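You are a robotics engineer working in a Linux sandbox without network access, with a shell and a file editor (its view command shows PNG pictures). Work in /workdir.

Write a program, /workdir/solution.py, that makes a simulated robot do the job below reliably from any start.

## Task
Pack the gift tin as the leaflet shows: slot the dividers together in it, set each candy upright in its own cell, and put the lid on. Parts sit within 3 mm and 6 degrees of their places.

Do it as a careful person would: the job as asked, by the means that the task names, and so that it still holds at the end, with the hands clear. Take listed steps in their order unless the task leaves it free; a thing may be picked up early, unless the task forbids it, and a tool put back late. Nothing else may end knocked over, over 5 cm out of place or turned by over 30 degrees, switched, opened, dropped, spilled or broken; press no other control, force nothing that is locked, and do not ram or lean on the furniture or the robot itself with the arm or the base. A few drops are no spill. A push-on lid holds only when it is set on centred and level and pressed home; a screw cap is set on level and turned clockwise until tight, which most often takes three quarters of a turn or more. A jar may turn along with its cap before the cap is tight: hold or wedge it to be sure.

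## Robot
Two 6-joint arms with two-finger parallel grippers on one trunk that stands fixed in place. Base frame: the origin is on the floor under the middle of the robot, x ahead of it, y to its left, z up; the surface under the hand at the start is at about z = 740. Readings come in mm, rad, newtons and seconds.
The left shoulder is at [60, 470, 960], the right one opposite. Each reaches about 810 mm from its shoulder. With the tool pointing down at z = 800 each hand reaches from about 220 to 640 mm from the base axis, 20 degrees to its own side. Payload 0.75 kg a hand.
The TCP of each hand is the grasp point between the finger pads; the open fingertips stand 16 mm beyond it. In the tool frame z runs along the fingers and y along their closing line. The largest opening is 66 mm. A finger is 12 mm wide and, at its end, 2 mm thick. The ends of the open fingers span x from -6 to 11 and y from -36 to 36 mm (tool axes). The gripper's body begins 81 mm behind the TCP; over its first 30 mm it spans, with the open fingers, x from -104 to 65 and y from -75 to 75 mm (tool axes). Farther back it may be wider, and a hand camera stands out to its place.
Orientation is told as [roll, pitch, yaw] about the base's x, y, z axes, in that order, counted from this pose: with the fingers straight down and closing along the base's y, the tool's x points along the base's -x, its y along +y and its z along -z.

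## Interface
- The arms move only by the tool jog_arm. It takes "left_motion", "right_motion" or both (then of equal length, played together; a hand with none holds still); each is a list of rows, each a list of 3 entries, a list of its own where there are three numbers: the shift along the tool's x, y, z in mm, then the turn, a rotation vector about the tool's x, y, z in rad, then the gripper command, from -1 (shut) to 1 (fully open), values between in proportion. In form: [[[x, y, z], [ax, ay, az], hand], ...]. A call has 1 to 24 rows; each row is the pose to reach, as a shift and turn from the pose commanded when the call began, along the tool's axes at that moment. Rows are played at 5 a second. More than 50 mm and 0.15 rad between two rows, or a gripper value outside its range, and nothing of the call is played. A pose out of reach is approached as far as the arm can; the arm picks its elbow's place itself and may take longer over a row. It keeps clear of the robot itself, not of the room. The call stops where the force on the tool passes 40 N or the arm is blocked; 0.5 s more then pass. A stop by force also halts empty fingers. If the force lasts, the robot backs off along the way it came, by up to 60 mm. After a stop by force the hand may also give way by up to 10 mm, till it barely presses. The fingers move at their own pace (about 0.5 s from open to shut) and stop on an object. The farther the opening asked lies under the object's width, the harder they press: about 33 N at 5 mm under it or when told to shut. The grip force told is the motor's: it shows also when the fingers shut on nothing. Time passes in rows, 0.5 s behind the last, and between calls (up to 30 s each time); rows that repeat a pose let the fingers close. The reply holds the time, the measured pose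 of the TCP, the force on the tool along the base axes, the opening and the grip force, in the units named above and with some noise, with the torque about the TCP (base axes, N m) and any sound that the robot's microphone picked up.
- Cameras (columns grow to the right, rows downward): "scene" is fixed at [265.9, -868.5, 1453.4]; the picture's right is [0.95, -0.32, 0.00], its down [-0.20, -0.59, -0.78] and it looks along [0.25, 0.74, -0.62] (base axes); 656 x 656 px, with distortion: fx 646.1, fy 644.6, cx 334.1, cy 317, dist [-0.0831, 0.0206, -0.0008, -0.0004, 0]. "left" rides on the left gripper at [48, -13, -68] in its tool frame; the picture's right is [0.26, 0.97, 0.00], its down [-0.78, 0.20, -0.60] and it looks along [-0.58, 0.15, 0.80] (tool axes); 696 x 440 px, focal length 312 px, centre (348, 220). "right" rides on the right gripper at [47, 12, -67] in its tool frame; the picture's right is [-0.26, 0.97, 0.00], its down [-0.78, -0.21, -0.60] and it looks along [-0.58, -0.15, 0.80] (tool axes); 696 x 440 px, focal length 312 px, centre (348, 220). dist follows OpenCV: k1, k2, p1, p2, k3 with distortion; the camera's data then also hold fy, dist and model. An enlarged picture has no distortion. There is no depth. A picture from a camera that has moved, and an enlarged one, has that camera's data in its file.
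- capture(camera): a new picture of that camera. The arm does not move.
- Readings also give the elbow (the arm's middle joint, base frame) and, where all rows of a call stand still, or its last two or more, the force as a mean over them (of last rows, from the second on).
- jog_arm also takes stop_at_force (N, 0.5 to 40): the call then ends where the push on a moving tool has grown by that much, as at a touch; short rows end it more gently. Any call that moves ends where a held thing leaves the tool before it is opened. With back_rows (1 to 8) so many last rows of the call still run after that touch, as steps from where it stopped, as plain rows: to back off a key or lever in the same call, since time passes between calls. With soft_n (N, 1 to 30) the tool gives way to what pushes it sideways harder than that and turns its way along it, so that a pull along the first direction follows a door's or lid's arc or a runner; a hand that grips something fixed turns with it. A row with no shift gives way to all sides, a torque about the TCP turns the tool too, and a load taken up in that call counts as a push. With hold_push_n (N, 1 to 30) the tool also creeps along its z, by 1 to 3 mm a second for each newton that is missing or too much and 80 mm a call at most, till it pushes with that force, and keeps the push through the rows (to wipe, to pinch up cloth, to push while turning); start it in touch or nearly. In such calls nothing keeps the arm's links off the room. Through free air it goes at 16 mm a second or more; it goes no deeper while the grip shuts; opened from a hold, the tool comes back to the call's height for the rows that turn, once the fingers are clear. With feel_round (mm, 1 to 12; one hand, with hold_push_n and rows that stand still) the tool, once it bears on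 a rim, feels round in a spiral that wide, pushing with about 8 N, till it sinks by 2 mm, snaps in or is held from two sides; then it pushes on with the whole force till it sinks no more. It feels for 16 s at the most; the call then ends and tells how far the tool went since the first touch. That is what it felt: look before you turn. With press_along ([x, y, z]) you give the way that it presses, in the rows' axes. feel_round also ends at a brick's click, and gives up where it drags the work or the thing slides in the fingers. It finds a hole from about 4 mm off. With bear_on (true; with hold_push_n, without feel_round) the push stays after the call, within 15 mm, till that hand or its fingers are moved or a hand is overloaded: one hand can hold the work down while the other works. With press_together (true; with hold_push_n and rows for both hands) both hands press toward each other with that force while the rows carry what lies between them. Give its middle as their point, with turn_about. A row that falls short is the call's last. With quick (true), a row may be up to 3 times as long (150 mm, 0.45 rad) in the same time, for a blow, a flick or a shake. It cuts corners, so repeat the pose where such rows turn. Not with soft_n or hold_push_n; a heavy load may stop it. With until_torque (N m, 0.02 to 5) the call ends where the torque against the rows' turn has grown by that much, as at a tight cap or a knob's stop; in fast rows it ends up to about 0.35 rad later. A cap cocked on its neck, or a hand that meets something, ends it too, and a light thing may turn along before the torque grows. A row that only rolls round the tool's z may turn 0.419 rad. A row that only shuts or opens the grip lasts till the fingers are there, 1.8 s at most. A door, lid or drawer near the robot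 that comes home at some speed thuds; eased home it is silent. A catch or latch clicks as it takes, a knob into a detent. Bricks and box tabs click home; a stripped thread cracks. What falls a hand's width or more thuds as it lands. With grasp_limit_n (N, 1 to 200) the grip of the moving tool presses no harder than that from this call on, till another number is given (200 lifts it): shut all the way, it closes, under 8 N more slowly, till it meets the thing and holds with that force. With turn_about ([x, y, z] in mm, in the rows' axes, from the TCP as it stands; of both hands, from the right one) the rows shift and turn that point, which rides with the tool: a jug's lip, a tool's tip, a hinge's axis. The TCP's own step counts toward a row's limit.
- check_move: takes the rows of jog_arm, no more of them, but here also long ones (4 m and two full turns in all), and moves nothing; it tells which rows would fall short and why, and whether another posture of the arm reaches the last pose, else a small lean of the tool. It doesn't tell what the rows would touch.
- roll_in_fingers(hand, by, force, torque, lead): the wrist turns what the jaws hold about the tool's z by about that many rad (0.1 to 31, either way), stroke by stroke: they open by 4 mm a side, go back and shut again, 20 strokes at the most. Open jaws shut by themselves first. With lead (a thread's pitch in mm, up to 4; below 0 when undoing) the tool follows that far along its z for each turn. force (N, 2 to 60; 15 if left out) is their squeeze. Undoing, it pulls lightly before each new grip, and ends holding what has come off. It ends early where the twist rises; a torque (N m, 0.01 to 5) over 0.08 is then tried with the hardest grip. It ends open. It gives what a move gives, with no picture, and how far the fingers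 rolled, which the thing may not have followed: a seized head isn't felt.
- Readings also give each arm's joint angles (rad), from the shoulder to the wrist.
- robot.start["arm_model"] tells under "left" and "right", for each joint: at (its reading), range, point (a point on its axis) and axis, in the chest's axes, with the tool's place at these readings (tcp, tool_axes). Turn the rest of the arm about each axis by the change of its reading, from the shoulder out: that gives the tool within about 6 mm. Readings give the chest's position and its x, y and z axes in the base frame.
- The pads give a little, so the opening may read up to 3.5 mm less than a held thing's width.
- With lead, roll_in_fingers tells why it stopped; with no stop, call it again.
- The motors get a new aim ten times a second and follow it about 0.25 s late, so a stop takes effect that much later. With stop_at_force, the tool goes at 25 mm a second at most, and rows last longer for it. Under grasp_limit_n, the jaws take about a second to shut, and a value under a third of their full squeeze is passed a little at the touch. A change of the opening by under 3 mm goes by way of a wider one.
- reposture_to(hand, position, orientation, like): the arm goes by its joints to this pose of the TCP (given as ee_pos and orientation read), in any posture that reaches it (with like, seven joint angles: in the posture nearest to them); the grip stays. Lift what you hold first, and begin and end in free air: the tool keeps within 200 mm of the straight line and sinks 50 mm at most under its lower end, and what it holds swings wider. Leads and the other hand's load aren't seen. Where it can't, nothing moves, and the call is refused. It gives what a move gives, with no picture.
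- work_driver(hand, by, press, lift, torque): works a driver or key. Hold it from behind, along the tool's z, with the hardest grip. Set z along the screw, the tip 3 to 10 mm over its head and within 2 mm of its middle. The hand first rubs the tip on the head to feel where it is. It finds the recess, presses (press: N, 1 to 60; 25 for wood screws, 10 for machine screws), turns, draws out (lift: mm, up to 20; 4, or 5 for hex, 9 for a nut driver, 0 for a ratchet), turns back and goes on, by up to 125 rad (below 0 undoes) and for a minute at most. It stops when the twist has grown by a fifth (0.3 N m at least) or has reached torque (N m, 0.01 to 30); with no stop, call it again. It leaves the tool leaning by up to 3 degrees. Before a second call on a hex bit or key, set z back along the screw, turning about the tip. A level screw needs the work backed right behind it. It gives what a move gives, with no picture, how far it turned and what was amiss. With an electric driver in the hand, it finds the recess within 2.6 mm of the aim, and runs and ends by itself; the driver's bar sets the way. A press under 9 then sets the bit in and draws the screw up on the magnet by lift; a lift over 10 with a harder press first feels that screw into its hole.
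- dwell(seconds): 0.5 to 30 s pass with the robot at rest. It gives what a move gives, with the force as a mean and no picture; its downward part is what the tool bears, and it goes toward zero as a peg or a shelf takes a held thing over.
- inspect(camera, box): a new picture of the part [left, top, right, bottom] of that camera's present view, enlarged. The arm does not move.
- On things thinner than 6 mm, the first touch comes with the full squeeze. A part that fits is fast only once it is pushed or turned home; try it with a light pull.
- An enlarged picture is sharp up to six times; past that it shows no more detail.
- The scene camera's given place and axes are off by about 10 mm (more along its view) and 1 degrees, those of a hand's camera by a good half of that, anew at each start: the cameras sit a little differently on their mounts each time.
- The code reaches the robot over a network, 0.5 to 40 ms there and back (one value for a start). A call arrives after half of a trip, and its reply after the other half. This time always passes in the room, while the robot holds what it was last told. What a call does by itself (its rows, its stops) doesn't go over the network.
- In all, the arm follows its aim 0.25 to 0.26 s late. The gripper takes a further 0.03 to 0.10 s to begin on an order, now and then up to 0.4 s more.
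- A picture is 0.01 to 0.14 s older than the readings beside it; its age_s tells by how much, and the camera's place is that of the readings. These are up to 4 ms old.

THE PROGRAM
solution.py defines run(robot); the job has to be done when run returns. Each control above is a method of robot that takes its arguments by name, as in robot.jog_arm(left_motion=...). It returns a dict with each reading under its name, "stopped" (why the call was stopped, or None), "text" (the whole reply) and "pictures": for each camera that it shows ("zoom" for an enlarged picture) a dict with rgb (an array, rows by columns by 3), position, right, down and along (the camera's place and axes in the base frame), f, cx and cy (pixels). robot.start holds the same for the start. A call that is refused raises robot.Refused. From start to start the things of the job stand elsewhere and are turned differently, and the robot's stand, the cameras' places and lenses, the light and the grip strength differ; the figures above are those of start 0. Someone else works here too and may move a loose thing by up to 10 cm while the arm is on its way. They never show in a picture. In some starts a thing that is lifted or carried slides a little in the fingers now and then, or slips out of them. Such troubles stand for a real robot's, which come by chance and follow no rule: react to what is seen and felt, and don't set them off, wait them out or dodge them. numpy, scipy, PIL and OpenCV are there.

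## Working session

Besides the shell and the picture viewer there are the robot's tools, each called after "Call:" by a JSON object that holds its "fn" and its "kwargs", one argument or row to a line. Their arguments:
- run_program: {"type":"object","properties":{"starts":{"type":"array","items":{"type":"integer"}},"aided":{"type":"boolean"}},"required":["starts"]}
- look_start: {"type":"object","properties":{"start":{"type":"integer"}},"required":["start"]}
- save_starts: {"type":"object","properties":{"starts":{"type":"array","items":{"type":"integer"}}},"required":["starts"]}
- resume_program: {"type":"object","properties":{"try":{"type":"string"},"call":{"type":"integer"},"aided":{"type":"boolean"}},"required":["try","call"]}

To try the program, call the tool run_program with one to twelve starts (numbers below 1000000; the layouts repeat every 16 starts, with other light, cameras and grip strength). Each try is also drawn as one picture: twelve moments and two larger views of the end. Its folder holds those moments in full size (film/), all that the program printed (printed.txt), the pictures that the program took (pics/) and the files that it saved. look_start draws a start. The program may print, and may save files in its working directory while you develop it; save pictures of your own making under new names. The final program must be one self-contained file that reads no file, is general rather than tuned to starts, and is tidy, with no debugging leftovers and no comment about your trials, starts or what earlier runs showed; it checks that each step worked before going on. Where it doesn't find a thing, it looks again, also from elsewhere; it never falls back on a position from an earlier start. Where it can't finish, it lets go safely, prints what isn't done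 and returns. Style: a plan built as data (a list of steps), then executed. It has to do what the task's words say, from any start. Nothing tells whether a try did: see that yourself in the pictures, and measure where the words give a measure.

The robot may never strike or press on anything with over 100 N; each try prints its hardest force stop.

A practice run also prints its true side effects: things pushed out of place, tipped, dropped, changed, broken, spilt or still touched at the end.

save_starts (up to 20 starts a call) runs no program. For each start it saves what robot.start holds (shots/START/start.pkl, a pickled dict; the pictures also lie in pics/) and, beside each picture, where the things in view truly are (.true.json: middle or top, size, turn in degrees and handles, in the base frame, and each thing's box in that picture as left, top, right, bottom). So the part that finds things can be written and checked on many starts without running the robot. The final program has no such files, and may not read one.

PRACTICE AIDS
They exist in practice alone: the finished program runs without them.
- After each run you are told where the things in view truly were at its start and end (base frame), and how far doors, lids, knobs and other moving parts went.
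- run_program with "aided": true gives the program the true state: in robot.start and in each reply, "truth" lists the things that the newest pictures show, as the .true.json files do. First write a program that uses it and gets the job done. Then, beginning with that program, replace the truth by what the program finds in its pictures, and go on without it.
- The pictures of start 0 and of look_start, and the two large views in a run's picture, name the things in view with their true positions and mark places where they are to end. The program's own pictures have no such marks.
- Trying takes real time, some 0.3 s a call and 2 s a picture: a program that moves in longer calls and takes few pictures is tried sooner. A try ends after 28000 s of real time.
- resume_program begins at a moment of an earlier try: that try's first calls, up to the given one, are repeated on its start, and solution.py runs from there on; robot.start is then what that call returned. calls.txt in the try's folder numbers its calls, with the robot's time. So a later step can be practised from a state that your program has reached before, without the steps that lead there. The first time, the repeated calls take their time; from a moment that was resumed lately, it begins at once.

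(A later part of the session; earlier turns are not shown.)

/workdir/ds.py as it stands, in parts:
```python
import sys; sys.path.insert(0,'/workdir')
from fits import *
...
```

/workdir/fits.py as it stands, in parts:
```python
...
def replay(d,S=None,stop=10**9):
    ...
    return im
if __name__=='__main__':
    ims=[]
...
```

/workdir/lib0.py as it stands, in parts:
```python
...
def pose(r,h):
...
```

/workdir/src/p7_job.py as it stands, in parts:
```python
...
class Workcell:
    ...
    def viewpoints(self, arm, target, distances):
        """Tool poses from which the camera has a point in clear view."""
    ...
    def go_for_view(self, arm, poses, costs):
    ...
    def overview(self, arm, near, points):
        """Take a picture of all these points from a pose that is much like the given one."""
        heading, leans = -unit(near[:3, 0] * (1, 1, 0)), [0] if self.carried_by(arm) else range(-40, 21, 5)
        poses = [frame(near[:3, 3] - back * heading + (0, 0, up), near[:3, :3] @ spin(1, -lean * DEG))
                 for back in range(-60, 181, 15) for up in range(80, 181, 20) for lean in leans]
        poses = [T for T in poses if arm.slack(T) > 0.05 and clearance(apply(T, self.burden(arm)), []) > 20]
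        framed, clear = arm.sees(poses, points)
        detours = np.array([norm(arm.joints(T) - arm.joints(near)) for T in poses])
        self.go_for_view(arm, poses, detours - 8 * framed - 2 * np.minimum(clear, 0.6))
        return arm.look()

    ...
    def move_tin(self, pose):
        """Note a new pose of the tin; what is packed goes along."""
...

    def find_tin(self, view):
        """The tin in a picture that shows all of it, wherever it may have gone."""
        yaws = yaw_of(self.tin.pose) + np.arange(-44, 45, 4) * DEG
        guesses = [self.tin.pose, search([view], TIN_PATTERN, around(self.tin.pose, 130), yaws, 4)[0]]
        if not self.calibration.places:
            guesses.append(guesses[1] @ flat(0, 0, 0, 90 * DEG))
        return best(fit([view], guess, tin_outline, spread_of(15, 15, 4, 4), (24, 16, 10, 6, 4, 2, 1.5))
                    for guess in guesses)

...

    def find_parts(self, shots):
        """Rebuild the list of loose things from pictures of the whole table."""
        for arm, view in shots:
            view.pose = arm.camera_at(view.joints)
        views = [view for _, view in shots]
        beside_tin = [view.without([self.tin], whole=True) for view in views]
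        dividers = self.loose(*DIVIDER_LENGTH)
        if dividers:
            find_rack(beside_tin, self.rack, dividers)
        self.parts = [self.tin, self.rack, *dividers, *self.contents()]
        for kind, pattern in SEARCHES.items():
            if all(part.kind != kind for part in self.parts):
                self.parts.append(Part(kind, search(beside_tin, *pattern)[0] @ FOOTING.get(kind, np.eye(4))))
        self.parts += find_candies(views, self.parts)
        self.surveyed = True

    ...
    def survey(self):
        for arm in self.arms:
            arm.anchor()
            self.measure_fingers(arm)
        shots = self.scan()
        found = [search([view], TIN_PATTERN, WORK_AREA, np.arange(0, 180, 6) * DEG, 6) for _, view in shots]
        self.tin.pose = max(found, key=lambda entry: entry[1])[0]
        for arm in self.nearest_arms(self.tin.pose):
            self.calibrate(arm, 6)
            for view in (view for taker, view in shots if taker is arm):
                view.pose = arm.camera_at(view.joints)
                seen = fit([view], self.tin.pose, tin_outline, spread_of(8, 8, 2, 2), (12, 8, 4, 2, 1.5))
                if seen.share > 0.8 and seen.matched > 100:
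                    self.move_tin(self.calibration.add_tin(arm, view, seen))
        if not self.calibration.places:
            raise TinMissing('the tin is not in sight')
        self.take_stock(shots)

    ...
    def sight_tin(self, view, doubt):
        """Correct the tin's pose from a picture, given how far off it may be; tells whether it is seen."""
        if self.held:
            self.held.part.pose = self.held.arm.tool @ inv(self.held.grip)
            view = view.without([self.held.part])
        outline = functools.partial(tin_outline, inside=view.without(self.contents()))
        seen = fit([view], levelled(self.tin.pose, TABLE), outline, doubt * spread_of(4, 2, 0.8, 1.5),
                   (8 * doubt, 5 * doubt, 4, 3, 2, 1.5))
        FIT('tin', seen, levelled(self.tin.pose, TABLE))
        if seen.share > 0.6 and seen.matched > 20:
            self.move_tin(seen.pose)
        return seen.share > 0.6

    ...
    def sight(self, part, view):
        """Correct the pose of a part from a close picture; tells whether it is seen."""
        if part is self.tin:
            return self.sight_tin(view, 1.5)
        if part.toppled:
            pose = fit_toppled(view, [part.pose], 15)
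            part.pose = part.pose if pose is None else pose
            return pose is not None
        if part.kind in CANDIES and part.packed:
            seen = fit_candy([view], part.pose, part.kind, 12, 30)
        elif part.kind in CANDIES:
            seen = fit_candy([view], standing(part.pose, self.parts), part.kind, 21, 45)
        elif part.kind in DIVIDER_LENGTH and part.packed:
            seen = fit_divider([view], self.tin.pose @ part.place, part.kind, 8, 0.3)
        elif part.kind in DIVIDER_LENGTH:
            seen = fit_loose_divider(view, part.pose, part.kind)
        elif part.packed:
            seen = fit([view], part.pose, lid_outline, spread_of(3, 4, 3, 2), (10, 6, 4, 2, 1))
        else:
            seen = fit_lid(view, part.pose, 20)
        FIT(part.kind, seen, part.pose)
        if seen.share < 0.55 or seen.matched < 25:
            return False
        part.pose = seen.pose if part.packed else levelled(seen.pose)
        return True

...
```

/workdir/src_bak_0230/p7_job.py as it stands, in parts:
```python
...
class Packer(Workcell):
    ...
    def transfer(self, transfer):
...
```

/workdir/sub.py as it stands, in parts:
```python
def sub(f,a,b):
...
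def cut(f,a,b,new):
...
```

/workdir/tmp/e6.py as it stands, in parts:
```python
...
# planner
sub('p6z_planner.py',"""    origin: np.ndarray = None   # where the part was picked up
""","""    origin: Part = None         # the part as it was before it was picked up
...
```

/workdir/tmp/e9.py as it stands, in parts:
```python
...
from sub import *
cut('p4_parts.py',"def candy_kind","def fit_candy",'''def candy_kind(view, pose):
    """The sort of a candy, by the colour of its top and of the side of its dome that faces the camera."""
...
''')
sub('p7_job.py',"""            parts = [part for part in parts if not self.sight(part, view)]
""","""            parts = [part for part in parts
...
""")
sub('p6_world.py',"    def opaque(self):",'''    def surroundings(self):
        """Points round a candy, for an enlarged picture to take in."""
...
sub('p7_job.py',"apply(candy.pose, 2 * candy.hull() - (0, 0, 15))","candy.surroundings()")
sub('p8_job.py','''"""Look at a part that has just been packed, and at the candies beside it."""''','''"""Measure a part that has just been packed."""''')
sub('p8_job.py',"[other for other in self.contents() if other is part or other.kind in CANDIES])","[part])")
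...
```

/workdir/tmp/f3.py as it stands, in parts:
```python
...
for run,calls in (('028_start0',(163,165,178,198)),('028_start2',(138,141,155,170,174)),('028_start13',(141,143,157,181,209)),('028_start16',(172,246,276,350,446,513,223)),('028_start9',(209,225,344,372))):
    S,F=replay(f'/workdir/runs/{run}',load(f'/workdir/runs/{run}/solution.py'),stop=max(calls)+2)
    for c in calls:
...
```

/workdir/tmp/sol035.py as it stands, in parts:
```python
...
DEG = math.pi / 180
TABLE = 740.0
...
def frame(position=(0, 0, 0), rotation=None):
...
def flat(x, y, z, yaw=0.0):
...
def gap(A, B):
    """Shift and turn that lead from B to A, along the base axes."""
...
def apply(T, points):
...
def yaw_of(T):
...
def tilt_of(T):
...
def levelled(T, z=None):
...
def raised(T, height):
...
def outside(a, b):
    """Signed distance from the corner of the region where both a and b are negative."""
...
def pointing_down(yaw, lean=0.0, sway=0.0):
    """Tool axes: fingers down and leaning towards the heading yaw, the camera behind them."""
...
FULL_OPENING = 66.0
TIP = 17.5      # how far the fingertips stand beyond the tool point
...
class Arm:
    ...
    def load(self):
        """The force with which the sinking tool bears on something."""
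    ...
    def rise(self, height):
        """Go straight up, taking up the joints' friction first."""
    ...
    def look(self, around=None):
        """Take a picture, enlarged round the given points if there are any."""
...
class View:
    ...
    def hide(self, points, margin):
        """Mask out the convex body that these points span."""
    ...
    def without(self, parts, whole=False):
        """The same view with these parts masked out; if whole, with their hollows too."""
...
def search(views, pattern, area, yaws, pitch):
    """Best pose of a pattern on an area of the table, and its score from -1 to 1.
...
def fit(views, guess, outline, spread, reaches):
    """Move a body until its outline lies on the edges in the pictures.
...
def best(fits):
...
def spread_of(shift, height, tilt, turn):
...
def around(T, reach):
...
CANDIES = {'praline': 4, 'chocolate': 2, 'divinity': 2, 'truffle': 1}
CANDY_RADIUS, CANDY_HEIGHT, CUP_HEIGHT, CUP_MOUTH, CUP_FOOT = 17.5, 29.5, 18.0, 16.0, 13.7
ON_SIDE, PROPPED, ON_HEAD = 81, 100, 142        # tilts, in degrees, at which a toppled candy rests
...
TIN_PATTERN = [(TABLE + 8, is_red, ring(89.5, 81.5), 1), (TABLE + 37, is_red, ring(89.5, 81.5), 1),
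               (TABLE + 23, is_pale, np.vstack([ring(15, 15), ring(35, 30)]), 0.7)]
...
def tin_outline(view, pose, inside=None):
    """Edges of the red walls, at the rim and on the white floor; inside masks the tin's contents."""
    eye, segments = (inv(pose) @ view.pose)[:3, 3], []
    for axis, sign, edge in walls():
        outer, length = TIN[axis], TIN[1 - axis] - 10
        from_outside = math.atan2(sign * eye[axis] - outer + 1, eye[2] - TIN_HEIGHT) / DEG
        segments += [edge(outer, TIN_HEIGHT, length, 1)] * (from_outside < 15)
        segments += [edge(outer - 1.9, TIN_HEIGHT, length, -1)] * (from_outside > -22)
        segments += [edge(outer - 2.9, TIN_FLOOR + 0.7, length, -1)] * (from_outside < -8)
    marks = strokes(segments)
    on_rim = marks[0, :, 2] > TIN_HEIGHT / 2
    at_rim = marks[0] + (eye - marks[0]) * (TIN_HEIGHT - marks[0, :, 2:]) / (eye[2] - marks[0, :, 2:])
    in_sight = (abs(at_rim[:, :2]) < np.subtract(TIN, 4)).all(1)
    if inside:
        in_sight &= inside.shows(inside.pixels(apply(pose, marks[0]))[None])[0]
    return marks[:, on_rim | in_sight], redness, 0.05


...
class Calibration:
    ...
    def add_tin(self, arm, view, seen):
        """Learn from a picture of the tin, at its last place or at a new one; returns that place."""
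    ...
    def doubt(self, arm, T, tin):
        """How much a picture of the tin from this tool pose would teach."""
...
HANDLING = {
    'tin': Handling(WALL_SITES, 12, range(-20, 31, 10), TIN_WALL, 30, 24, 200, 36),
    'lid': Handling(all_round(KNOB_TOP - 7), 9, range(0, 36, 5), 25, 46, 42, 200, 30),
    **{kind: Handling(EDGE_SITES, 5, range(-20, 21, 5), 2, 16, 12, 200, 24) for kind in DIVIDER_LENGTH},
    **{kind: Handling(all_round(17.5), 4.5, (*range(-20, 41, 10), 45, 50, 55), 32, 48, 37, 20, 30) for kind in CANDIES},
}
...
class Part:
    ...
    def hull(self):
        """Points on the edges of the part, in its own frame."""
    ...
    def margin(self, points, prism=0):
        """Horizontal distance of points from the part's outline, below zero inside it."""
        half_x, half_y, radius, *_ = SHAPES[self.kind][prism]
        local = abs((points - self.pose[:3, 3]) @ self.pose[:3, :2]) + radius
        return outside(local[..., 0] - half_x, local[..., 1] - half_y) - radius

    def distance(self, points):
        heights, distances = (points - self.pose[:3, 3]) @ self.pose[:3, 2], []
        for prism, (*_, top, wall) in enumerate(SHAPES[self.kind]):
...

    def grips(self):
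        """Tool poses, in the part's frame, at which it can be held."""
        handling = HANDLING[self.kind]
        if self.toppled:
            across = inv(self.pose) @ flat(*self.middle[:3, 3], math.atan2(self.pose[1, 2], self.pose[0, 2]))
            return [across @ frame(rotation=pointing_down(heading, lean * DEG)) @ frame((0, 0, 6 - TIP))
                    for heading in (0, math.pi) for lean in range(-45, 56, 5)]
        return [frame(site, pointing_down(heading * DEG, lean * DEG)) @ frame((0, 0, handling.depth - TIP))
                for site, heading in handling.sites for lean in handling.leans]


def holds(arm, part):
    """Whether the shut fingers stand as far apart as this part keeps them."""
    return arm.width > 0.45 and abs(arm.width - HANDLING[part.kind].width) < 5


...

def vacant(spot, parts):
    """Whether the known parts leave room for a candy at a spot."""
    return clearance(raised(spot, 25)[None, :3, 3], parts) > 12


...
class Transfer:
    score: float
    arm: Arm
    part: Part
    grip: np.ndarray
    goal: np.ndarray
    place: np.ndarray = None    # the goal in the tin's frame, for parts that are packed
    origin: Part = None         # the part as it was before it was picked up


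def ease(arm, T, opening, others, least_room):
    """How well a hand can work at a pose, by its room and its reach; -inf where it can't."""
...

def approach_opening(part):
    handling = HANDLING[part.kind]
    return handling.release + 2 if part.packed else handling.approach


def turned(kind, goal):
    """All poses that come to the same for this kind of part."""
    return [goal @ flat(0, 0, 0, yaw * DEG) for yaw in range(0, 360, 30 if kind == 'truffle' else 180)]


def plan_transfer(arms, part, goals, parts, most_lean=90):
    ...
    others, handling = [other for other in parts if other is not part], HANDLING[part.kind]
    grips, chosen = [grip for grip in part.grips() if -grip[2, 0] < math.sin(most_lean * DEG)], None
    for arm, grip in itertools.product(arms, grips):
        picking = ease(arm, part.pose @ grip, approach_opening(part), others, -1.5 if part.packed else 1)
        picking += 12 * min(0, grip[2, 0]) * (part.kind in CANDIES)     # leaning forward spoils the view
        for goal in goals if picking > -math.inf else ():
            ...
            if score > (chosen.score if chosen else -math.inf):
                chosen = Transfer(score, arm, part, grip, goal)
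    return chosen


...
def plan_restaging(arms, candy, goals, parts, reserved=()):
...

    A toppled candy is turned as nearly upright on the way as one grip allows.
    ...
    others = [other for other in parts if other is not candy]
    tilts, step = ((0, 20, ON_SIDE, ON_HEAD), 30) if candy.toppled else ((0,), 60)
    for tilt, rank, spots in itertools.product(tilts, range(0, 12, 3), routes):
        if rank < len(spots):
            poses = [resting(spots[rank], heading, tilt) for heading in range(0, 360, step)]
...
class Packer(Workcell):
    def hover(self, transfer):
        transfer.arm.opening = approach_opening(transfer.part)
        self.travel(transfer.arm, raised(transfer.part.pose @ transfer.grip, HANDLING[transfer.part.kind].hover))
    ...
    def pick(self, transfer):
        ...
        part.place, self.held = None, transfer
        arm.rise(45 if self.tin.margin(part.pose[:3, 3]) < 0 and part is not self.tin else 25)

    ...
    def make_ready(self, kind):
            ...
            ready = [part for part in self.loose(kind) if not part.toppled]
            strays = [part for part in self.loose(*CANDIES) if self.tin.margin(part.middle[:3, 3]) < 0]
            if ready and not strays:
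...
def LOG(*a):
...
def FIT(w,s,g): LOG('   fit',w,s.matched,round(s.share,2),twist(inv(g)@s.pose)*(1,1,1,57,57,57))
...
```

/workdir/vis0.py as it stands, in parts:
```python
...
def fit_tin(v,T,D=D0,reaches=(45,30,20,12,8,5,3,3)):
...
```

```bash
cd /workdir && cat > tmp/ed1.py <<'E'
from sub import *
sub('p6_world.py',"arm.width > 0.45 and abs(arm.width - HANDLING[part.kind].width) < 5","arm.width > 0.2 and abs(arm.width - HANDLING[part.kind].width) < (8 if part.toppled else 5)")
sub('p4_parts.py',"return marks[:, on_rim | in_sight], redness, 0.05","return marks[:, on_rim | in_sight], redness, 0.04")
cut('p7_job.py',"    def find_tin(self, view):","    def find_parts(",'''    def fit_tin(self, view, guess, spread, reaches):
        """Fit the tin's outline, but for what its contents and the held part hide."""
        if self.held:
            self.held.part.pose = self.held.arm.tool @ inv(self.held.grip)
            view = view.without([self.held.part])
        contents = [Part(part.kind, guess @ inv(self.tin.pose) @ part.pose, part.place) for part in self.contents()]
        return fit([view], guess, functools.partial(tin_outline, inside=view.without(contents)), spread, reaches)

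    def find_tin(self, view):
        """The tin in a picture that shows all of it, wherever it may have gone."""
        yaws = yaw_of(self.tin.pose) + np.arange(-44, 45, 4) * DEG
        guesses = [self.tin.pose, search([view], TIN_PATTERN, around(self.tin.pose, 130), yaws, 4)[0]]
        if not self.calibration.places:
            guesses.append(guesses[1] @ flat(0, 0, 0, 90 * DEG))
        return best(self.fit_tin(view, guess, spread_of(15, 15, 4, 4), (24, 16, 10, 6, 4, 2, 1.5)) for guess in guesses)

    def calibrate(self, arm, count):
        """Learn an arm's errors from so many views of the tin, those that teach the most."""
        arm.opening, tried = FULL_OPENING, []
        while count and len(tried) < 6:
            poses = [T for T in self.viewpoints(arm, raised(self.tin.pose, 20)[:3, 3], (230, 310, 390))
                     if all(norm(gap(T, other)[:3]) > 50 for other in tried)]
            if not poses:
                return
            self.go_for_view(arm, poses, [-self.calibration.doubt(arm, T, self.tin.pose) for T in poses])
            rough = self.find_tin(arm.look()).pose
            view = arm.look(apply(rough, self.tin.hull() * 1.15))
            seen = self.fit_tin(view, rough, spread_of(15, 15, 4, 4), (6, 4, 2, 1.5))
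            LOG('   calib', arm.side, seen.matched, seen.share)
            if seen.share > 0.72 and seen.matched > 100:
                self.move_tin(self.calibration.add_tin(arm, view, seen))
                count -= 1
            else:
                tried.append(arm.tool)

''')
cut('p7_job.py',"""        if self.held:
            self.held.part.pose = self.held.arm.tool @ inv(self.held.grip)
            view = view.without([self.held.part])
        outline =""","        FIT('tin'","""        seen = self.fit_tin(view, levelled(self.tin.pose, TABLE), doubt * spread_of(4, 2, 0.8, 1.5),
                            (8 * doubt, 5 * doubt, 4, 3, 2, 1.5))
""")
sub('p7_job.py',"seen = fit([view], self.tin.pose, tin_outline, spread_of(8, 8, 2, 2), (12, 8, 4, 2, 1.5))","seen = self.fit_tin(view, self.tin.pose, spread_of(8, 8, 2, 2), (12, 8, 4, 2, 1.5))")
sub('p7_job.py',"""2 * np.minimum(clear, 0.6))
        return arm.look()""","""2 * np.minimum(clear, 0.6))
        return arm.look(points + 0.3 * (points - points.mean(0)))""")
# boxed grips
cut('p6_world.py',"    def grips(self):","def holds(",'''    def grips(self, boxed):
        """Tool poses, in the part's frame, at which it can be held.

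        A toppled candy is held across its axis, to be turned; boxed in a cell, any way that fits.
        """
        handling = HANDLING[self.kind]
        if not self.toppled:
            return [frame(site, pointing_down(heading * DEG, lean * DEG)) @ frame((0, 0, handling.depth - TIP))
                    for site, heading in handling.sites for lean in handling.leans]
        middle = inv(self.pose) @ flat(*self.middle[:3, 3], math.atan2(self.pose[1, 2], self.pose[0, 2]))
        ways = (itertools.product(range(0, 360, 15), (-15, 0, 15), (0, 3, -3, 6, -6), [4]) if boxed
                else itertools.product((0, 180), range(-45, 56, 5), [0], [6]))
        return [middle @ frame(rotation=pointing_down(heading * DEG, lean * DEG)) @ frame((0, aside, depth - TIP))
                for heading, lean, aside, depth in ways]


''')
sub('p6_world.py',"""        local = abs((points - self.pose[:3, 3]) @ self.pose[:3, :2]) + radius
        return outside(local[..., 0] - half_x, local[..., 1] - half_y) - radius

    def distance(self, points):
""","""        pose = levelled(self.middle) if self.toppled else self.pose
        local = abs((points - pose[:3, 3]) @ pose[:3, :2]) + radius
        return outside(local[..., 0] - half_x, local[..., 1] - half_y) - radius

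    def distance(self, points):
        if self.toppled:
            return norm(points - self.middle[:3, 3], axis=-1) - CANDY_RADIUS - 2
""")
sub('p6_world.py',"def vacant(",'''def in_tin(part, parts):
    return any(tin.kind == 'tin' and tin is not part and tin.margin(part.middle[:3, 3]) < 0 for tin in parts)


def vacant(''')
sub('p6z_planner.py',"""    goal: np.ndarray
    place:""","""    goal: np.ndarray
    opening: float              # of the fingers on the way down to the part
    place:""")
cut('p6z_planner.py',"def approach_opening(part):","def turned(","")
cut('p6z_planner.py',"    grips, chosen = [grip","        picking += 12","""    boxed, chosen = in_tin(part, parts), None
    opening, least_room = (handling.release + 2, -2.5 if part.toppled else -1.5) if boxed else (handling.approach, 1)
    grips = [grip for grip in part.grips(boxed) if -grip[2, 0] <= math.sin(most_lean * DEG)]
    for arm, grip in itertools.product(arms, grips):
        picking = ease(arm, part.pose @ grip, opening, others, least_room)
""")
sub('p6z_planner.py',"picking += 12 * min(0, grip[2, 0]) * (part.kind in CANDIES)     # leaning forward spoils the view",
"""if part.toppled:
            picking -= 0.7 * abs((inv(part.pose @ grip) @ part.middle)[1, 3])       # off the fingers' middle
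        elif part.kind in CANDIES:
            picking += 12 * min(0, grip[2, 0])      # leaning forward spoils the view""")
sub('p6z_planner.py',"Transfer(score, arm, part, grip, goal)","Transfer(score, arm, part, grip, goal, opening)")
sub('p6z_planner.py',"""    tilts, step = ((0, 20, ON_SIDE, ON_HEAD), 30) if candy.toppled else ((0,), 60)
    for tilt, rank, spots in itertools.product(tilts, range(0, 12, 3), routes):
""","""    tilt, step = tilt_of(candy.pose) / DEG, 30 if candy.toppled else 60
    tilts = [0] if not candy.toppled else [tilt] if in_tin(candy, parts) else [0, 20, ON_SIDE, tilt]
    for tilt, rank, spots in itertools.product(tilts, (0, 3, 6, 9, 14, 20, 30), routes):
""")
sub('p8_job.py',"approach_opening(transfer.part)","transfer.opening")
sub('p8_job.py',"if self.tin.margin(part.middle[:3, 3]) < 0]","if in_tin(part, self.parts)]")
sub('p8_job.py',"arm.rise(45 if self.tin.margin(part.pose[:3, 3]) < 0 and part is not self.tin else 25)","arm.rise(45 if in_tin(part, self.parts) else 25)")
E
python tmp/ed1.py && python build.py dev_run.py dbg.py && cat > tmp/st.py <<'E'
import sys; sys.path.insert(0,'/workdir')
from ds import *
import time
class Stop(BaseException): pass
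def state_at(run,sol,call):
    """replay with the old code up to a call; returns the packer"""
    O=load(sol); box={}; init=O.Packer.__init__
    def f(s,r): box['P']=s; init(s,r)
    O.Packer.__init__=f; replay(f'/workdir/runs/{run}',O,stop=call); return box['P']
if __name__=='__main__':
    run,call=sys.argv[1],int(sys.argv[2]); P=state_at(run,sys.argv[3],call)
    pickle.dump(dict(parts=[(p.kind,p.pose,p.place) for p in P.parts],cal=[a.calibration for a in P.arms],start=P.robot.start),open(f'/workdir/tmp/st_{run}_{call}.pkl','wb'))
E
for a in "035_start71 848" "035_start65 606" ; do python tmp/st.py $a /workdir/tmp/sol035.py & done; wait; for s in 68 69 70 73 75; do grep -m1 "no grip" runs/035_start$s/notes.txt; done; ls tmp/st_*
```

```text
[558] TROUBLE! Trouble('no grip reaches both places') False
[922] TROUBLE! Trouble('no grip reaches both places') False
[1077] TROUBLE! Trouble('no grip reaches both places') False
[946] TROUBLE! Trouble('no grip reaches both places') False
[527] TROUBLE! Trouble('no grip reaches both places') False
tmp/st_035_start65_606.pkl
tmp/st_035_start71_848.pkl
```

```bash
cd /workdir && ls && wc -l src/*.py && cat build.py && cat dev_run.py && cat dbg.py
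```

```text
__pycache__
build.py
clean.py
data
dbg.py
dev.py
dev_run.py
ds.py
fits.py
kin0.py
lib0.py
notes.sh
pics
place.py
replay.py
runs
shots
solution.py
src
src_bak_0100
src_bak_0230
src_bak_0440
start0
sub.py
tmp
tools.py
vis0.py
  131 src/p1_geometry.py
  296 src/p2_arm.py
  254 src/p3_vision.py
  280 src/p4_parts.py
   81 src/p5_calibration.py
  201 src/p6_world.py
  119 src/p6z_planner.py
  342 src/p7_job.py
  351 src/p8_job.py
 2055 total
import sys,glob,os
os.chdir('/workdir')
src=''.join(open(f).read() for f in sorted(glob.glob('src/p*.py')))
open('clean.py','w').write(src.rstrip()+'\n')
tail=''.join(open(f).read()+'\n' for f in sys.argv[1:])
open('solution.py','w').write(src.rstrip()+'\n'+('\n\n'+tail if tail else ''))
# ---- development hooks
import pickle as _pk, io as _io, base64 as _b64, zlib as _zl
_LOGS=[]
def LOG(*a):
    _LOGS.append(' '.join([f'[{REC.n}]']+[str(round(x,2) if isinstance(x,float) else x) for x in a]))
def SETTLE(w,e,f=''): _LOGS.append(f'[{REC.n}] ~{w} {e*(1,1,1,57,57,57)} {f}')
def FIT(w,s,g): LOG('   fit',w,s.matched,round(s.share,2),twist(inv(g)@s.pose)*(1,1,1,57,57,57))
def truth_report(P,kind=''):
    T=REC.truth or []
    tin=[t for t in T if t['name']=='gift tin']
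    if not tin or P.tin is None: return
    F=flat(*tin[0]['centre'][:2],TABLE,tin[0]['yaw']*DEG); out=[]
    if (inv(F)@P.tin.pose)[0,0]<0: F=F@HALF_TURN
    for t in T:
        p=apply(inv(F),t['centre'])
        if t is not tin[0] and abs(p[0])<95 and abs(p[1])<90 and kind in t['name']:
            c=np.array(CELL)/(2 if 'divider' in t['name'] else 1); k=np.round(p[:2]/c); e=p[:2]-k*c
            out.append('%s%s(%.1f %.1f z%.0f y%.0f t%.0f)'%(t['name'].split()[-1 if 'pecan' in t['name'] else 0][:4],k.astype(int),*e,p[2],(t['yaw']-tin[0]['yaw']+45)%180-45,t.get('tilt',0)))
    LOG('TRUE',*out)
def HOOK(what,P,t=None):
    if what=='packed': truth_report(P,t.part.kind)
def ENDS(P,w):
    h=P.held; a=h.arm; half=DIVIDER_LENGTH[h.part.kind]/2
    e=twist(inv(h.goal)@a.tool@inv(h.grip)); LOG('  ',w,'ends %.1f %.1f along %.1f z %.1f F %.1f'%(e[1]+half*e[5],e[1]-half*e[5],e[0],e[2]+TIN_FLOOR,a.load))
class _P(_pk.Pickler):
    def persistent_id(s,o):
        if o is REC: return 'REC'
        n=getattr(o,'__name__',None)
        if isinstance(n,str) and callable(o) and globals().get(n) is o and getattr(o,'__module__',None)==Part.__module__: return n
class _U(_pk.Unpickler):
    def persistent_load(s,n): return globals()[n]
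def save_state(P,i):
    st={k:v for k,v in REC.start.items() if k!='pictures'}
    st['pictures']={k:{**p,'rgb':np.zeros(p['rgb'].shape,np.uint8)} for k,p in REC.start['pictures'].items()}
    b=_io.BytesIO(); _P(b).dump((P,i,st,REC.n))
    if type(REC.r).__name__!='Fake': open(f'state_{i:02d}_{REC.n}.txt','w').write(_b64.b64encode(_zl.compress(b.getvalue())).decode())
def run(robot):
    first=0; fails=0
    if STATE: P,first,REC.start,REC.n=_U(_io.BytesIO(_zl.decompress(_b64.b64decode(STATE)))).load()
    else: P=Packer(robot)
    try:
        for i,(action,*arguments) in enumerate(PLAN):
            if i<first or i not in STEPS: continue
            LOG('==',action,*arguments); save_state(P,i)
            if not P.perform(action,*arguments): P.perform('clear_hands'); print('NOT DONE',action,*arguments); break
    finally:
        truth_report(P)
        open('notes.txt','w').write('\n'.join(_LOGS)+'\n')
STEPS=range(99); FAILS=1; STATE=None
def LIDLOG(P,w):
    h=P.held; LOG('   lid',w,twist(inv(h.goal)@h.arm.tool@inv(h.grip))*(1,1,1,57,57,57),h.arm.load); truth_report(P,'lid')
FAILS=2
def STOCK(P): LOG('   stock',*[f'{p.kind[:4]}{"!"*p.toppled}{p.pose[:2,3].round().astype(int)}' for p in P.loose(*CANDIES)],'MISCOUNT'*P.miscounted())
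FAILS=3
# ---- development harness: records all replies so that a try can be replayed offline
import pickle as _pickle, time as _time, traceback as _tb
np.set_printoptions(precision=2,suppress=True,linewidth=170)
class _Rec:
    def __init__(s,robot):
        s.r=robot; s.start=robot.start; s.Refused=robot.Refused; s.log=[('start',{},s.strip(robot.start))]; s.truth=robot.start.get('truth'); s.n=0
    def strip(s,r):
        r=dict(r)
        if 'pictures' in r: r['pictures']={k:{a:b for a,b in p.items() if a!='rgb'} for k,p in r['pictures'].items()}
        return r
    def __getattr__(s,name):
        def call(**k):
            r=getattr(s.r,name)(**k); s.n+=1; s.log.append((name,k,s.strip(r)))
            if r.get('truth'): s.truth=r['truth']
            return r
        return call
_run=run
def run(robot):
    global REC
    REC=_Rec(robot); t=_time.process_time()
    try: _run(REC)
    except Exception: print(_tb.format_exc()[-420:])
    finally:
        if type(robot).__name__!='Fake': _pickle.dump(REC.log,open('log.pkl','wb'))
        print('calls',REC.n,'pics',sum(n in('capture','inspect') for n,_,_ in REC.log),'cpu',round(_time.process_time()-t))
```

```bash
cd /workdir && cat src/p1_geometry.py src/p2_arm.py
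```

```text
"""Pack the gift tin: slot the dividers, set the nine candies, press the lid on.

The joint readings of these arms are some degrees off, so each arm first calibrates itself from
pictures of the tin.  Every part is then measured again just before it is gripped, in the hand
and after it is set down.  Lengths are in mm and angles in rad; a pose is a 4 x 4 matrix.
"""
import copy
import functools
import itertools
import math
from dataclasses import dataclass, field

import cv2
import numpy as np
from numpy.linalg import inv, norm

DEG = math.pi / 180
TABLE = 740.0
HALF_TURN = np.diag([-1.0, -1.0, 1.0, 1.0])


class Trouble(Exception):
    """An action did not come out as planned."""


class TinMissing(Trouble):
    """The tin is not where it was last seen."""


# ---------------------------------------------------------------------------------- geometry

def rotv(vector):
    return cv2.Rodrigues(np.asarray(vector, float))[0]


def spin(axis, angle):
    """Rotation about one of the coordinate axes."""
    i, j = (axis + 1) % 3, (axis + 2) % 3
    R = np.eye(3)
    R[i, i] = R[j, j] = math.cos(angle)
    R[j, i] = math.sin(angle)
    R[i, j] = -R[j, i]
    return R


def frame(position=(0, 0, 0), rotation=None):
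    T = np.eye(4)
    T[:3, 3] = position
    if rotation is not None:
        T[:3, :3] = rotation
    return T


def flat(x, y, z, yaw=0.0):
    return frame((x, y, z), spin(2, yaw))


def nudge(motion):
    """Pose from a shift and a rotation vector; twist is its inverse."""
    return frame(motion[:3], rotv(motion[3:]))


def twist(T):
    return np.r_[T[:3, 3], cv2.Rodrigues(T[:3, :3])[0].ravel()]


def gap(A, B):
    """Shift and turn that lead from B to A, along the base axes."""
    return twist(frame(A[:3, 3] - B[:3, 3], A[:3, :3] @ B[:3, :3].T))


def blend(A, B, share):
    step = gap(B, A) * share
    return frame(A[:3, 3] + step[:3], rotv(step[3:]) @ A[:3, :3])


def apply(T, points):
    return np.asarray(points, float) @ T[:3, :3].T + T[:3, 3]


def unit(vectors):
    return vectors / (norm(vectors, axis=-1, keepdims=True) + 1e-12)


def yaw_of(T):
    return math.atan2(T[1, 0], T[0, 0])


def tilt_of(T):
    return math.acos(min(1.0, T[2, 2]))


def levelled(T, z=None):
    return flat(T[0, 3], T[1, 3], T[2, 3] if z is None else z, yaw_of(T))


def raised(T, height):
    return frame((0, 0, height)) @ T


def apart(A, B):
    """Horizontal distance of two poses."""
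    return norm(A[:2, 3] - B[:2, 3])


def outside(a, b):
    """Signed distance from the corner of the region where both a and b are negative."""
    return np.hypot(np.maximum(a, 0), np.maximum(b, 0)) + np.minimum(np.maximum(a, b), 0)


def corners(xs, ys, zs):
    return np.array(list(itertools.product(xs, ys, zs)), float)


def spokes(degrees, heading=0.0):
    """Level unit vectors at these angles from a heading."""
    angles = heading + np.array(degrees) * DEG
    return np.column_stack([np.cos(angles), np.sin(angles), 0 * angles])


def pointing_down(yaw, lean=0.0, sway=0.0):
    """Tool axes: fingers down and leaning towards the heading yaw, the camera behind them."""
    return spin(2, yaw) @ spin(1, -lean) @ spin(0, sway) @ np.diag([-1.0, 1.0, -1.0])


def slopes(function, x, steps):
    """Value and Jacobian of a function by forward differences."""
    value = function(x)
    return value, np.column_stack([(function(x + d) - value) / d.sum() for d in np.diag(steps)])


# -------------------------------------------------------------------------------------- arms

UPPER_ARM, ELBOW_OFFSET, FOREARM, HAND = 300.0, 60.0, 300.0, 200.5
FLANGE = np.array([[0, 0, 1.0], [0, 1, 0], [-1, 0, 0]])
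JOINT_LOW = np.array([-2.9, -0.9, 0.42, -1.45, 0.1, -2.93])
JOINT_HIGH = np.array([2.9, 1.21, 2.75, 1.45, 2.1, 2.93])
FULL_OPENING = 66.0
TIP = 17.5      # how far the fingertips stand beyond the tool point
BEAM = (200.0, 845.0)       # front and top of the beam that carries both arms

# Calibration: joint offsets, sag of shoulder and elbow, base shift, link lengths, camera mount.
CALIBRATION_SPREAD = np.r_[[2.5 * DEG] * 6, [0.5 * DEG] * 2, [4.0] * 3, [1.5] * 2,
                           [8.0] * 3, [0.7 * DEG] * 3]
POSE_STEPS = np.array([0.01] * 3 + [1e-4] * 3)

# Cross-sections of a finger: tool z, least and greatest x, inner and outer face from the pad.
FINGER = np.array([[TIP, -4.5, 5.7, 0, 2], [-10, -14.5, 11.5, 0, 14.2], [-35, -23.5, 17, 3, 22],
                   [-45, -30, 25, 4, 29], [-62, -30, 25, 4, 29]])


def finger_points(opening, sign, levels):
    x0, x1, y0, y1 = (np.interp(-levels, -FINGER[:, 0], FINGER[:, k]) for k in range(1, 5))
    return np.vstack([np.column_stack([x, sign * (opening / 2 + y), levels])
                      for x in (x0, (x0 + x1) / 2, x1) for y in (y0, y1)])


@functools.cache
def hand_points(opening):
    """Points on the fingers, the camera and the gripper's body, in the tool frame."""
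    levels = np.r_[np.arange(TIP, -22, -2.5), -28, -35, -45, -62]
    return np.vstack([finger_points(opening, 1, levels), finger_points(opening, -1, levels),
                      [(x, y, z) for x, z in ((40, -66), (58, -58), (72, -76)) for y in (-27, 0, 27)],
                      corners(np.linspace(-104, 65, 6), np.linspace(-75, 75, 5), (-81, -150))])


def forward(q, stretch=(0, 0)):
    """Tool pose relative to the shoulder."""
    R = spin(2, q[0]) @ spin(1, q[1])
    elbow = R @ (ELBOW_OFFSET, 0, UPPER_ARM + stretch[0])
    R = R @ spin(1, q[2] - math.pi / 2)
    wrist = elbow + R[:, 0] * (FOREARM + stretch[1])
    R = R @ spin(0, q[3]) @ spin(1, q[4]) @ spin(0, q[5]) @ FLANGE
    return frame(wrist + R[:, 2] * HAND, R)


def inverse(T, stretch=(0, 0)):
    """Joint angles, elbow up, for a tool pose relative to the shoulder; stretched if too far."""
    x, y, z = T[:3, 3] - HAND * T[:3, 2]
    upper, fore = math.hypot(ELBOW_OFFSET, UPPER_ARM + stretch[0]), FOREARM + stretch[1]
    crook = math.atan2(ELBOW_OFFSET, UPPER_ARM + stretch[0])
    span = min(max(math.sqrt(x * x + y * y + z * z), 50), upper + fore - 1e-6)
    waist = math.atan2(y, x)
    shoulder = (math.atan2(math.hypot(x, y), z) - crook
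                - math.acos((upper ** 2 + span ** 2 - fore ** 2) / (2 * upper * span)))
    elbow = crook + math.pi - math.acos((upper ** 2 + fore ** 2 - span ** 2) / (2 * upper * fore))
    M = (spin(2, waist) @ spin(1, shoulder + elbow - math.pi / 2)).T @ T[:3, :3] @ FLANGE.T
    return np.array([waist, shoulder, elbow, math.atan2(M[1, 0], -M[2, 0]),
                     math.acos(min(1.0, M[0, 0])), math.atan2(M[0, 1], M[0, 2])])


def deflection(q, calibration):
    """How far the joints truly stand from their readings."""
    elbow, wrist = math.sin(q[1] + 0.2), math.sin(q[1] + q[2])
    sag = calibration[6:8] * (elbow + 0.6 * wrist, wrist)
    return calibration[:6] + (0, sag[0], sag[1], 0, 0, 0)


def lag(q, sense):
    """How far the joints trail their command, by their weight and by friction in this sense."""
    reach = norm(apply(forward(q), (0, 0, -HAND))[:2]) / 100
    sag, friction = np.array([[0, -5.7 - 4 * reach, -5.5, 0, 0, 0], [2, 4 + 3 * reach, 4, 1.5, 1.5, 2]])
    return (sag + sense * friction) / 1000


class Arm:
    """One arm: its calibrated kinematics, its motions and its camera."""

    def __init__(self, robot, side):
        start = robot.start
        self.robot, self.side = robot, side
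        shoulder = np.add(start['arm_model'][side]['point'][1], np.round(start['chest position']))
        self.base = frame(shoulder)
        self.calibration = np.zeros(len(CALIBRATION_SPREAD))
        self.opening = FULL_OPENING
        self.sense, self.free_pushes = 1, []    # of the elbow, and force readings, on the way down
        self.read(start)
        self.command = forward(self.q)      # in the robot's own terms, relative to the shoulder
        self.mount = inv(self.base @ forward(self.q)) @ camera_pose(start['pictures'][side])

    def read(self, reply):
        roll, pitch, yaw = reply[self.side + '_orientation']
        axes = spin(2, yaw) @ spin(1, pitch) @ spin(0, roll) @ pointing_down(0)
        self.q = inverse(inv(self.base) @ frame(reply[self.side + '_ee_pos'], axes))
        self.width, self.push = reply[self.side + '_gripper_width'], reply[self.side + '_wrist_force'][2]

    # kinematics

    def tool_at(self, q, calibration=None):
        c = self.calibration if calibration is None else calibration
        return frame(c[8:11]) @ self.base @ forward(q + deflection(q, c), c[11:13])

    def camera_mount(self, calibration=None):
        return self.mount @ nudge((self.calibration if calibration is None else calibration)[13:])

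    def camera_at(self, q, calibration=None):
        return self.tool_at(q, calibration) @ self.camera_mount(calibration)

    @property
    def tool(self):
        return self.tool_at(self.q)

    def joints(self, T):
        """The readings at which the tool truly has this pose."""
        c = self.calibration
        q = true = inverse(frame(-c[8:11] - self.base[:3, 3]) @ T, c[11:13])
        for _ in range(2):
            q = true - deflection(q, c)
        return q

    def slack(self, T):
        """Distance of a pose from the joints' limits and the beam; below zero if out of reach."""
        q = self.joints(T)
        slack = min((q - JOINT_LOW).min(), (JOINT_HIGH - q).min())
        if slack > 0 and T[0, 3] < BEAM[0] + 200:
            x, _, z = apply(self.base @ forward(q), hand_points(FULL_OPENING)).T
            slack = min(slack, (outside(x - BEAM[0] + 50, z - BEAM[1] + 45).min() - 55) / 100)
        return slack

    def bearing(self, point):
        return math.atan2(point[1] - self.base[1, 3], point[0] - self.base[0, 3])

    # motions

    def play(self, commands, **options):
        """Send commanded poses as rows, at the present opening."""
        poses = [self.command]
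        for T in commands:
            last, step = poses[-1], gap(T, poses[-1])
            count = math.ceil(max(norm(step[:3]) / 48, norm(step[3:]) / 0.145, 0.5))
            poses += [blend(last, T, k / count) for k in range(1, count + 1)]
        grip = 2 * self.opening / FULL_OPENING - 1
        for k in range(0, len(poses) - 1, 24):
            steps = [twist(inv(poses[k]) @ T).tolist() for T in poses[k + 1:k + 25]]
            rows = [[step[:3], step[3:], grip] for step in steps]
            reply = self.robot.jog_arm(**{self.side + '_motion': rows}, **options)
            self.read(reply)
            if reply['stopped'] or 'out of reach' in reply['text']:
                self.command = forward(self.q)
                raise Trouble(f'the {self.side} arm stopped: {reply["stopped"] or "out of reach"}')
            self.command = poses[k + len(rows)]

    def anchor(self):
        """Replace the unknown command that holds the arm at the start by a known one."""
        position = (self.base @ forward(self.q))[:3, 3] + (0, 0, 15)
        self.read(self.robot.reposture_to(hand=self.side, position=position.tolist(), orientation=[0, 0, 0],
                                          like=list(self.robot.start[self.side + '_joint angles'])))
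        self.command = inv(self.base) @ frame(position, pointing_down(0))

    def follow(self, path):
        """Go through joint positions, leading each joint by its lag."""
        sense, commands = np.zeros(6), []
        for last, q in zip([self.q] + path, path):
            sense = np.where(abs(q - last) > 0.0005, np.sign(q - last), sense)
            commands.append(forward(q + lag(q, sense)))
        self.play(commands + commands[-1:])

    def through(self, poses, step=32.0):
        """Move the tool along straight lines from pose to pose, by at most step mm a row."""
        path = []
        for start, end in zip([self.tool] + poses, poses):
            way = gap(end, start)
            count = math.ceil(max(norm(way[:3]) / step, norm(way[3:]) / 0.13, 0.5))
            path += [self.joints(blend(start, end, k / count)) for k in range(1, count + 1)]
        self.follow([np.clip(q, JOINT_LOW, JOINT_HIGH) for q in path])

    def aim(self, T, tolerance):
        """Come down on a pose, each joint from the same side, till the axes are within tolerance."""
        target = T
        for _ in range(8):
            q = self.joints(target)
            above = self.joints(raised(target, 8)) + np.array([1, -1, 0, 1, 0, 1]) * 0.008
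            self.follow([above, above, (above + q) / 2, q])
            error = gap(T, self.tool)
            SETTLE('aim', error)
            if norm(error[3:] * (0.6, 0.6, 1)) < tolerance and norm(error[:3]) < 4:
                return
            target = frame(target[:3, 3] + 0.6 * error[:3], rotv(0.6 * error[3:]) @ target[:3, :3])

    def shift(self, way, rolls=(0, 0), **options):
        """Shift the command by a vector and roll it to these angles; other turns unsettle the arm."""
        step = forward(self.joints(frame(way) @ self.tool))[:3, 3] - forward(self.q)[:3, 3]
        self.play([frame(step) @ self.command @ flat(0, 0, 0, roll * DEG) for roll in rolls], **options)

    def arc(self, T):
        """How far the tool goes outwards for each mm that it sinks while the elbow keeps still."""
        wrist = apply(inv(self.base) @ T, (0, 0, -HAND))
        return wrist[2] / norm(wrist[:2])

    def poise(self, T, height, tolerance):
        """Stand over a pose, ready to glide down on it, a little to the side that glide corrects."""
        above = raised(T, height)
        self.sense, self.free_pushes = (1 if self.arc(above) > 0 else -1), []
        outward = spin(2, self.bearing(T[:3, 3]))[:, 0]
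        self.aim(frame(self.sense * outward) @ above, tolerance)

    def glide(self, T, force=3.0, stage=6.0):
        """Sink to a position in short stages, each of which makes up for the drift of the last.

        No stage turns the elbow back, for its friction would throw the tool off.  Tells whether
        the tool got there; if it meets something, it bears on it with about this force.
        """
        axes, shortfall = spin(2, self.bearing(T[:3, 3])), 0
        while shortfall < 2 * force:
            height, error = self.tool[2, 3], (T[:3, 3] - self.tool[:3, 3]) @ axes
            SETTLE('glide', gap(T, self.tool), self.push)
            if error[2] > -0.8:
                return True
            drop = 1.5 if shortfall > 0.5 or self.load > 1.5 else np.clip(-0.4 * error[2], 2, stage)
            out, across = np.clip(0.6 * error[:2] * (abs(error[:2]) > 0.25), -1.5, 1.5)
            arc = self.arc(self.tool)
            self.shift(axes @ (np.clip(out, *sorted((arc * drop, (arc - 0.25 * self.sense) * drop))), across, -drop))
            shortfall = max(0, shortfall + 0.7 * drop - (height - self.tool[2, 3]))
            if len(self.free_pushes) < 3:
                self.free_pushes.append(self.push)
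            elif self.load > force:
                break
        SETTLE('touch', gap(T, self.tool), self.push)
        return False

    def trim(self, T, tolerance=0.6, onward=True):
        """Bring the tool straight over a pose by the wrist, which sticks less than the shoulder.

        The shoulder is eased meanwhile; it is loaded again if the tool is to go onward.
        """
        axes = spin(2, self.bearing(T[:3, 3]))
        slack = np.array([0, 0.008, 0, 0, 0, 0])
        for k in range(7):
            error = gap(T, self.tool)
            SETTLE('trim', error)
            if k == 6 or (norm(error[:2]) < tolerance and abs(error[5]) < tolerance / 100):
                break
            if k == 0:
                self.play([forward(inverse(self.command) - slack)] * 2)
                error = gap(T, self.tool)
            out, across, _ = 0.8 * error[:3] @ axes
            wrist = apply(self.command, (0, 0, -HAND))
            swing = frame(wrist + across * axes[:, 1], rotv(-axes[:, 1] * out / HAND)) @ frame(-wrist)
            self.play([swing @ self.command @ flat(0, 0, 0, 0.8 * error[5] * self.tool[2, 2])] * 2)
        if k and onward:
            self.play([forward(inverse(self.command) + slack)] * 2)
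            SETTLE('trimmed', gap(T, self.tool))

    @property
    def load(self):
        """The force with which the sinking tool bears on something."""
        return self.push - np.median(self.free_pushes or [self.push])

    def rise(self, height):
        """Go straight up, taking up the joints' friction first."""
        self.through([raised(self.tool, 1.5), raised(self.tool, 4), raised(self.tool, height)], 10)

    def set_opening(self, opening, **options):
        self.opening = opening
        self.play([self.command] * 2, **options)

    # camera

    def view(self, picture, tool, width):
        """The view that a picture gives from a tool pose, with the fingers masked out."""
        view = View(picture, tool @ self.camera_mount(), self.q)
        for sign, k in itertools.product((1, -1), range(len(FINGER) - 1)):
            levels = np.linspace(FINGER[k, 0], FINGER[k + 1, 0], 5)
            view.hide(apply(tool, finger_points(width, sign, levels)), margin=1.5)
        return view

    def sees(self, poses, points):
        """For each tool pose, the shares of these points that are in the picture and in clear view."""
        view, shares = self.view(self.robot.start['pictures'][self.side], np.eye(4), self.opening or self.width), []
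        for T in poses:
            eye, pixels = (T @ view.pose)[:3, 3], view.pixels(apply(inv(T), points))
            sinking = (eye[2] - points[:, 2]) / np.maximum(points[:, 0] - eye[0], 1)
            inside = (abs(pixels - view.centre) < 0.89 * view.centre).all(1)
            inside &= (eye[0] > BEAM[0]) | (eye[2] - sinking * (BEAM[0] - eye[0]) > BEAM[1] + 10)
            shares.append((inside.mean(), (inside & view.shows(pixels[None])[0]).mean()))
        return np.reshape(shares, (-1, 2)).T

    def look(self, around=None):
        """Take a picture, enlarged round the given points if there are any."""
        if around is None:
            picture = self.robot.capture(camera=self.side)['pictures'][self.side]
        else:
            box = zoom_box(self.robot.start['pictures'][self.side], apply(inv(self.camera_at(self.q)), around))
            picture = self.robot.inspect(camera=self.side, box=box)['pictures']['zoom']
        return self.view(picture, self.tool, self.width)
```

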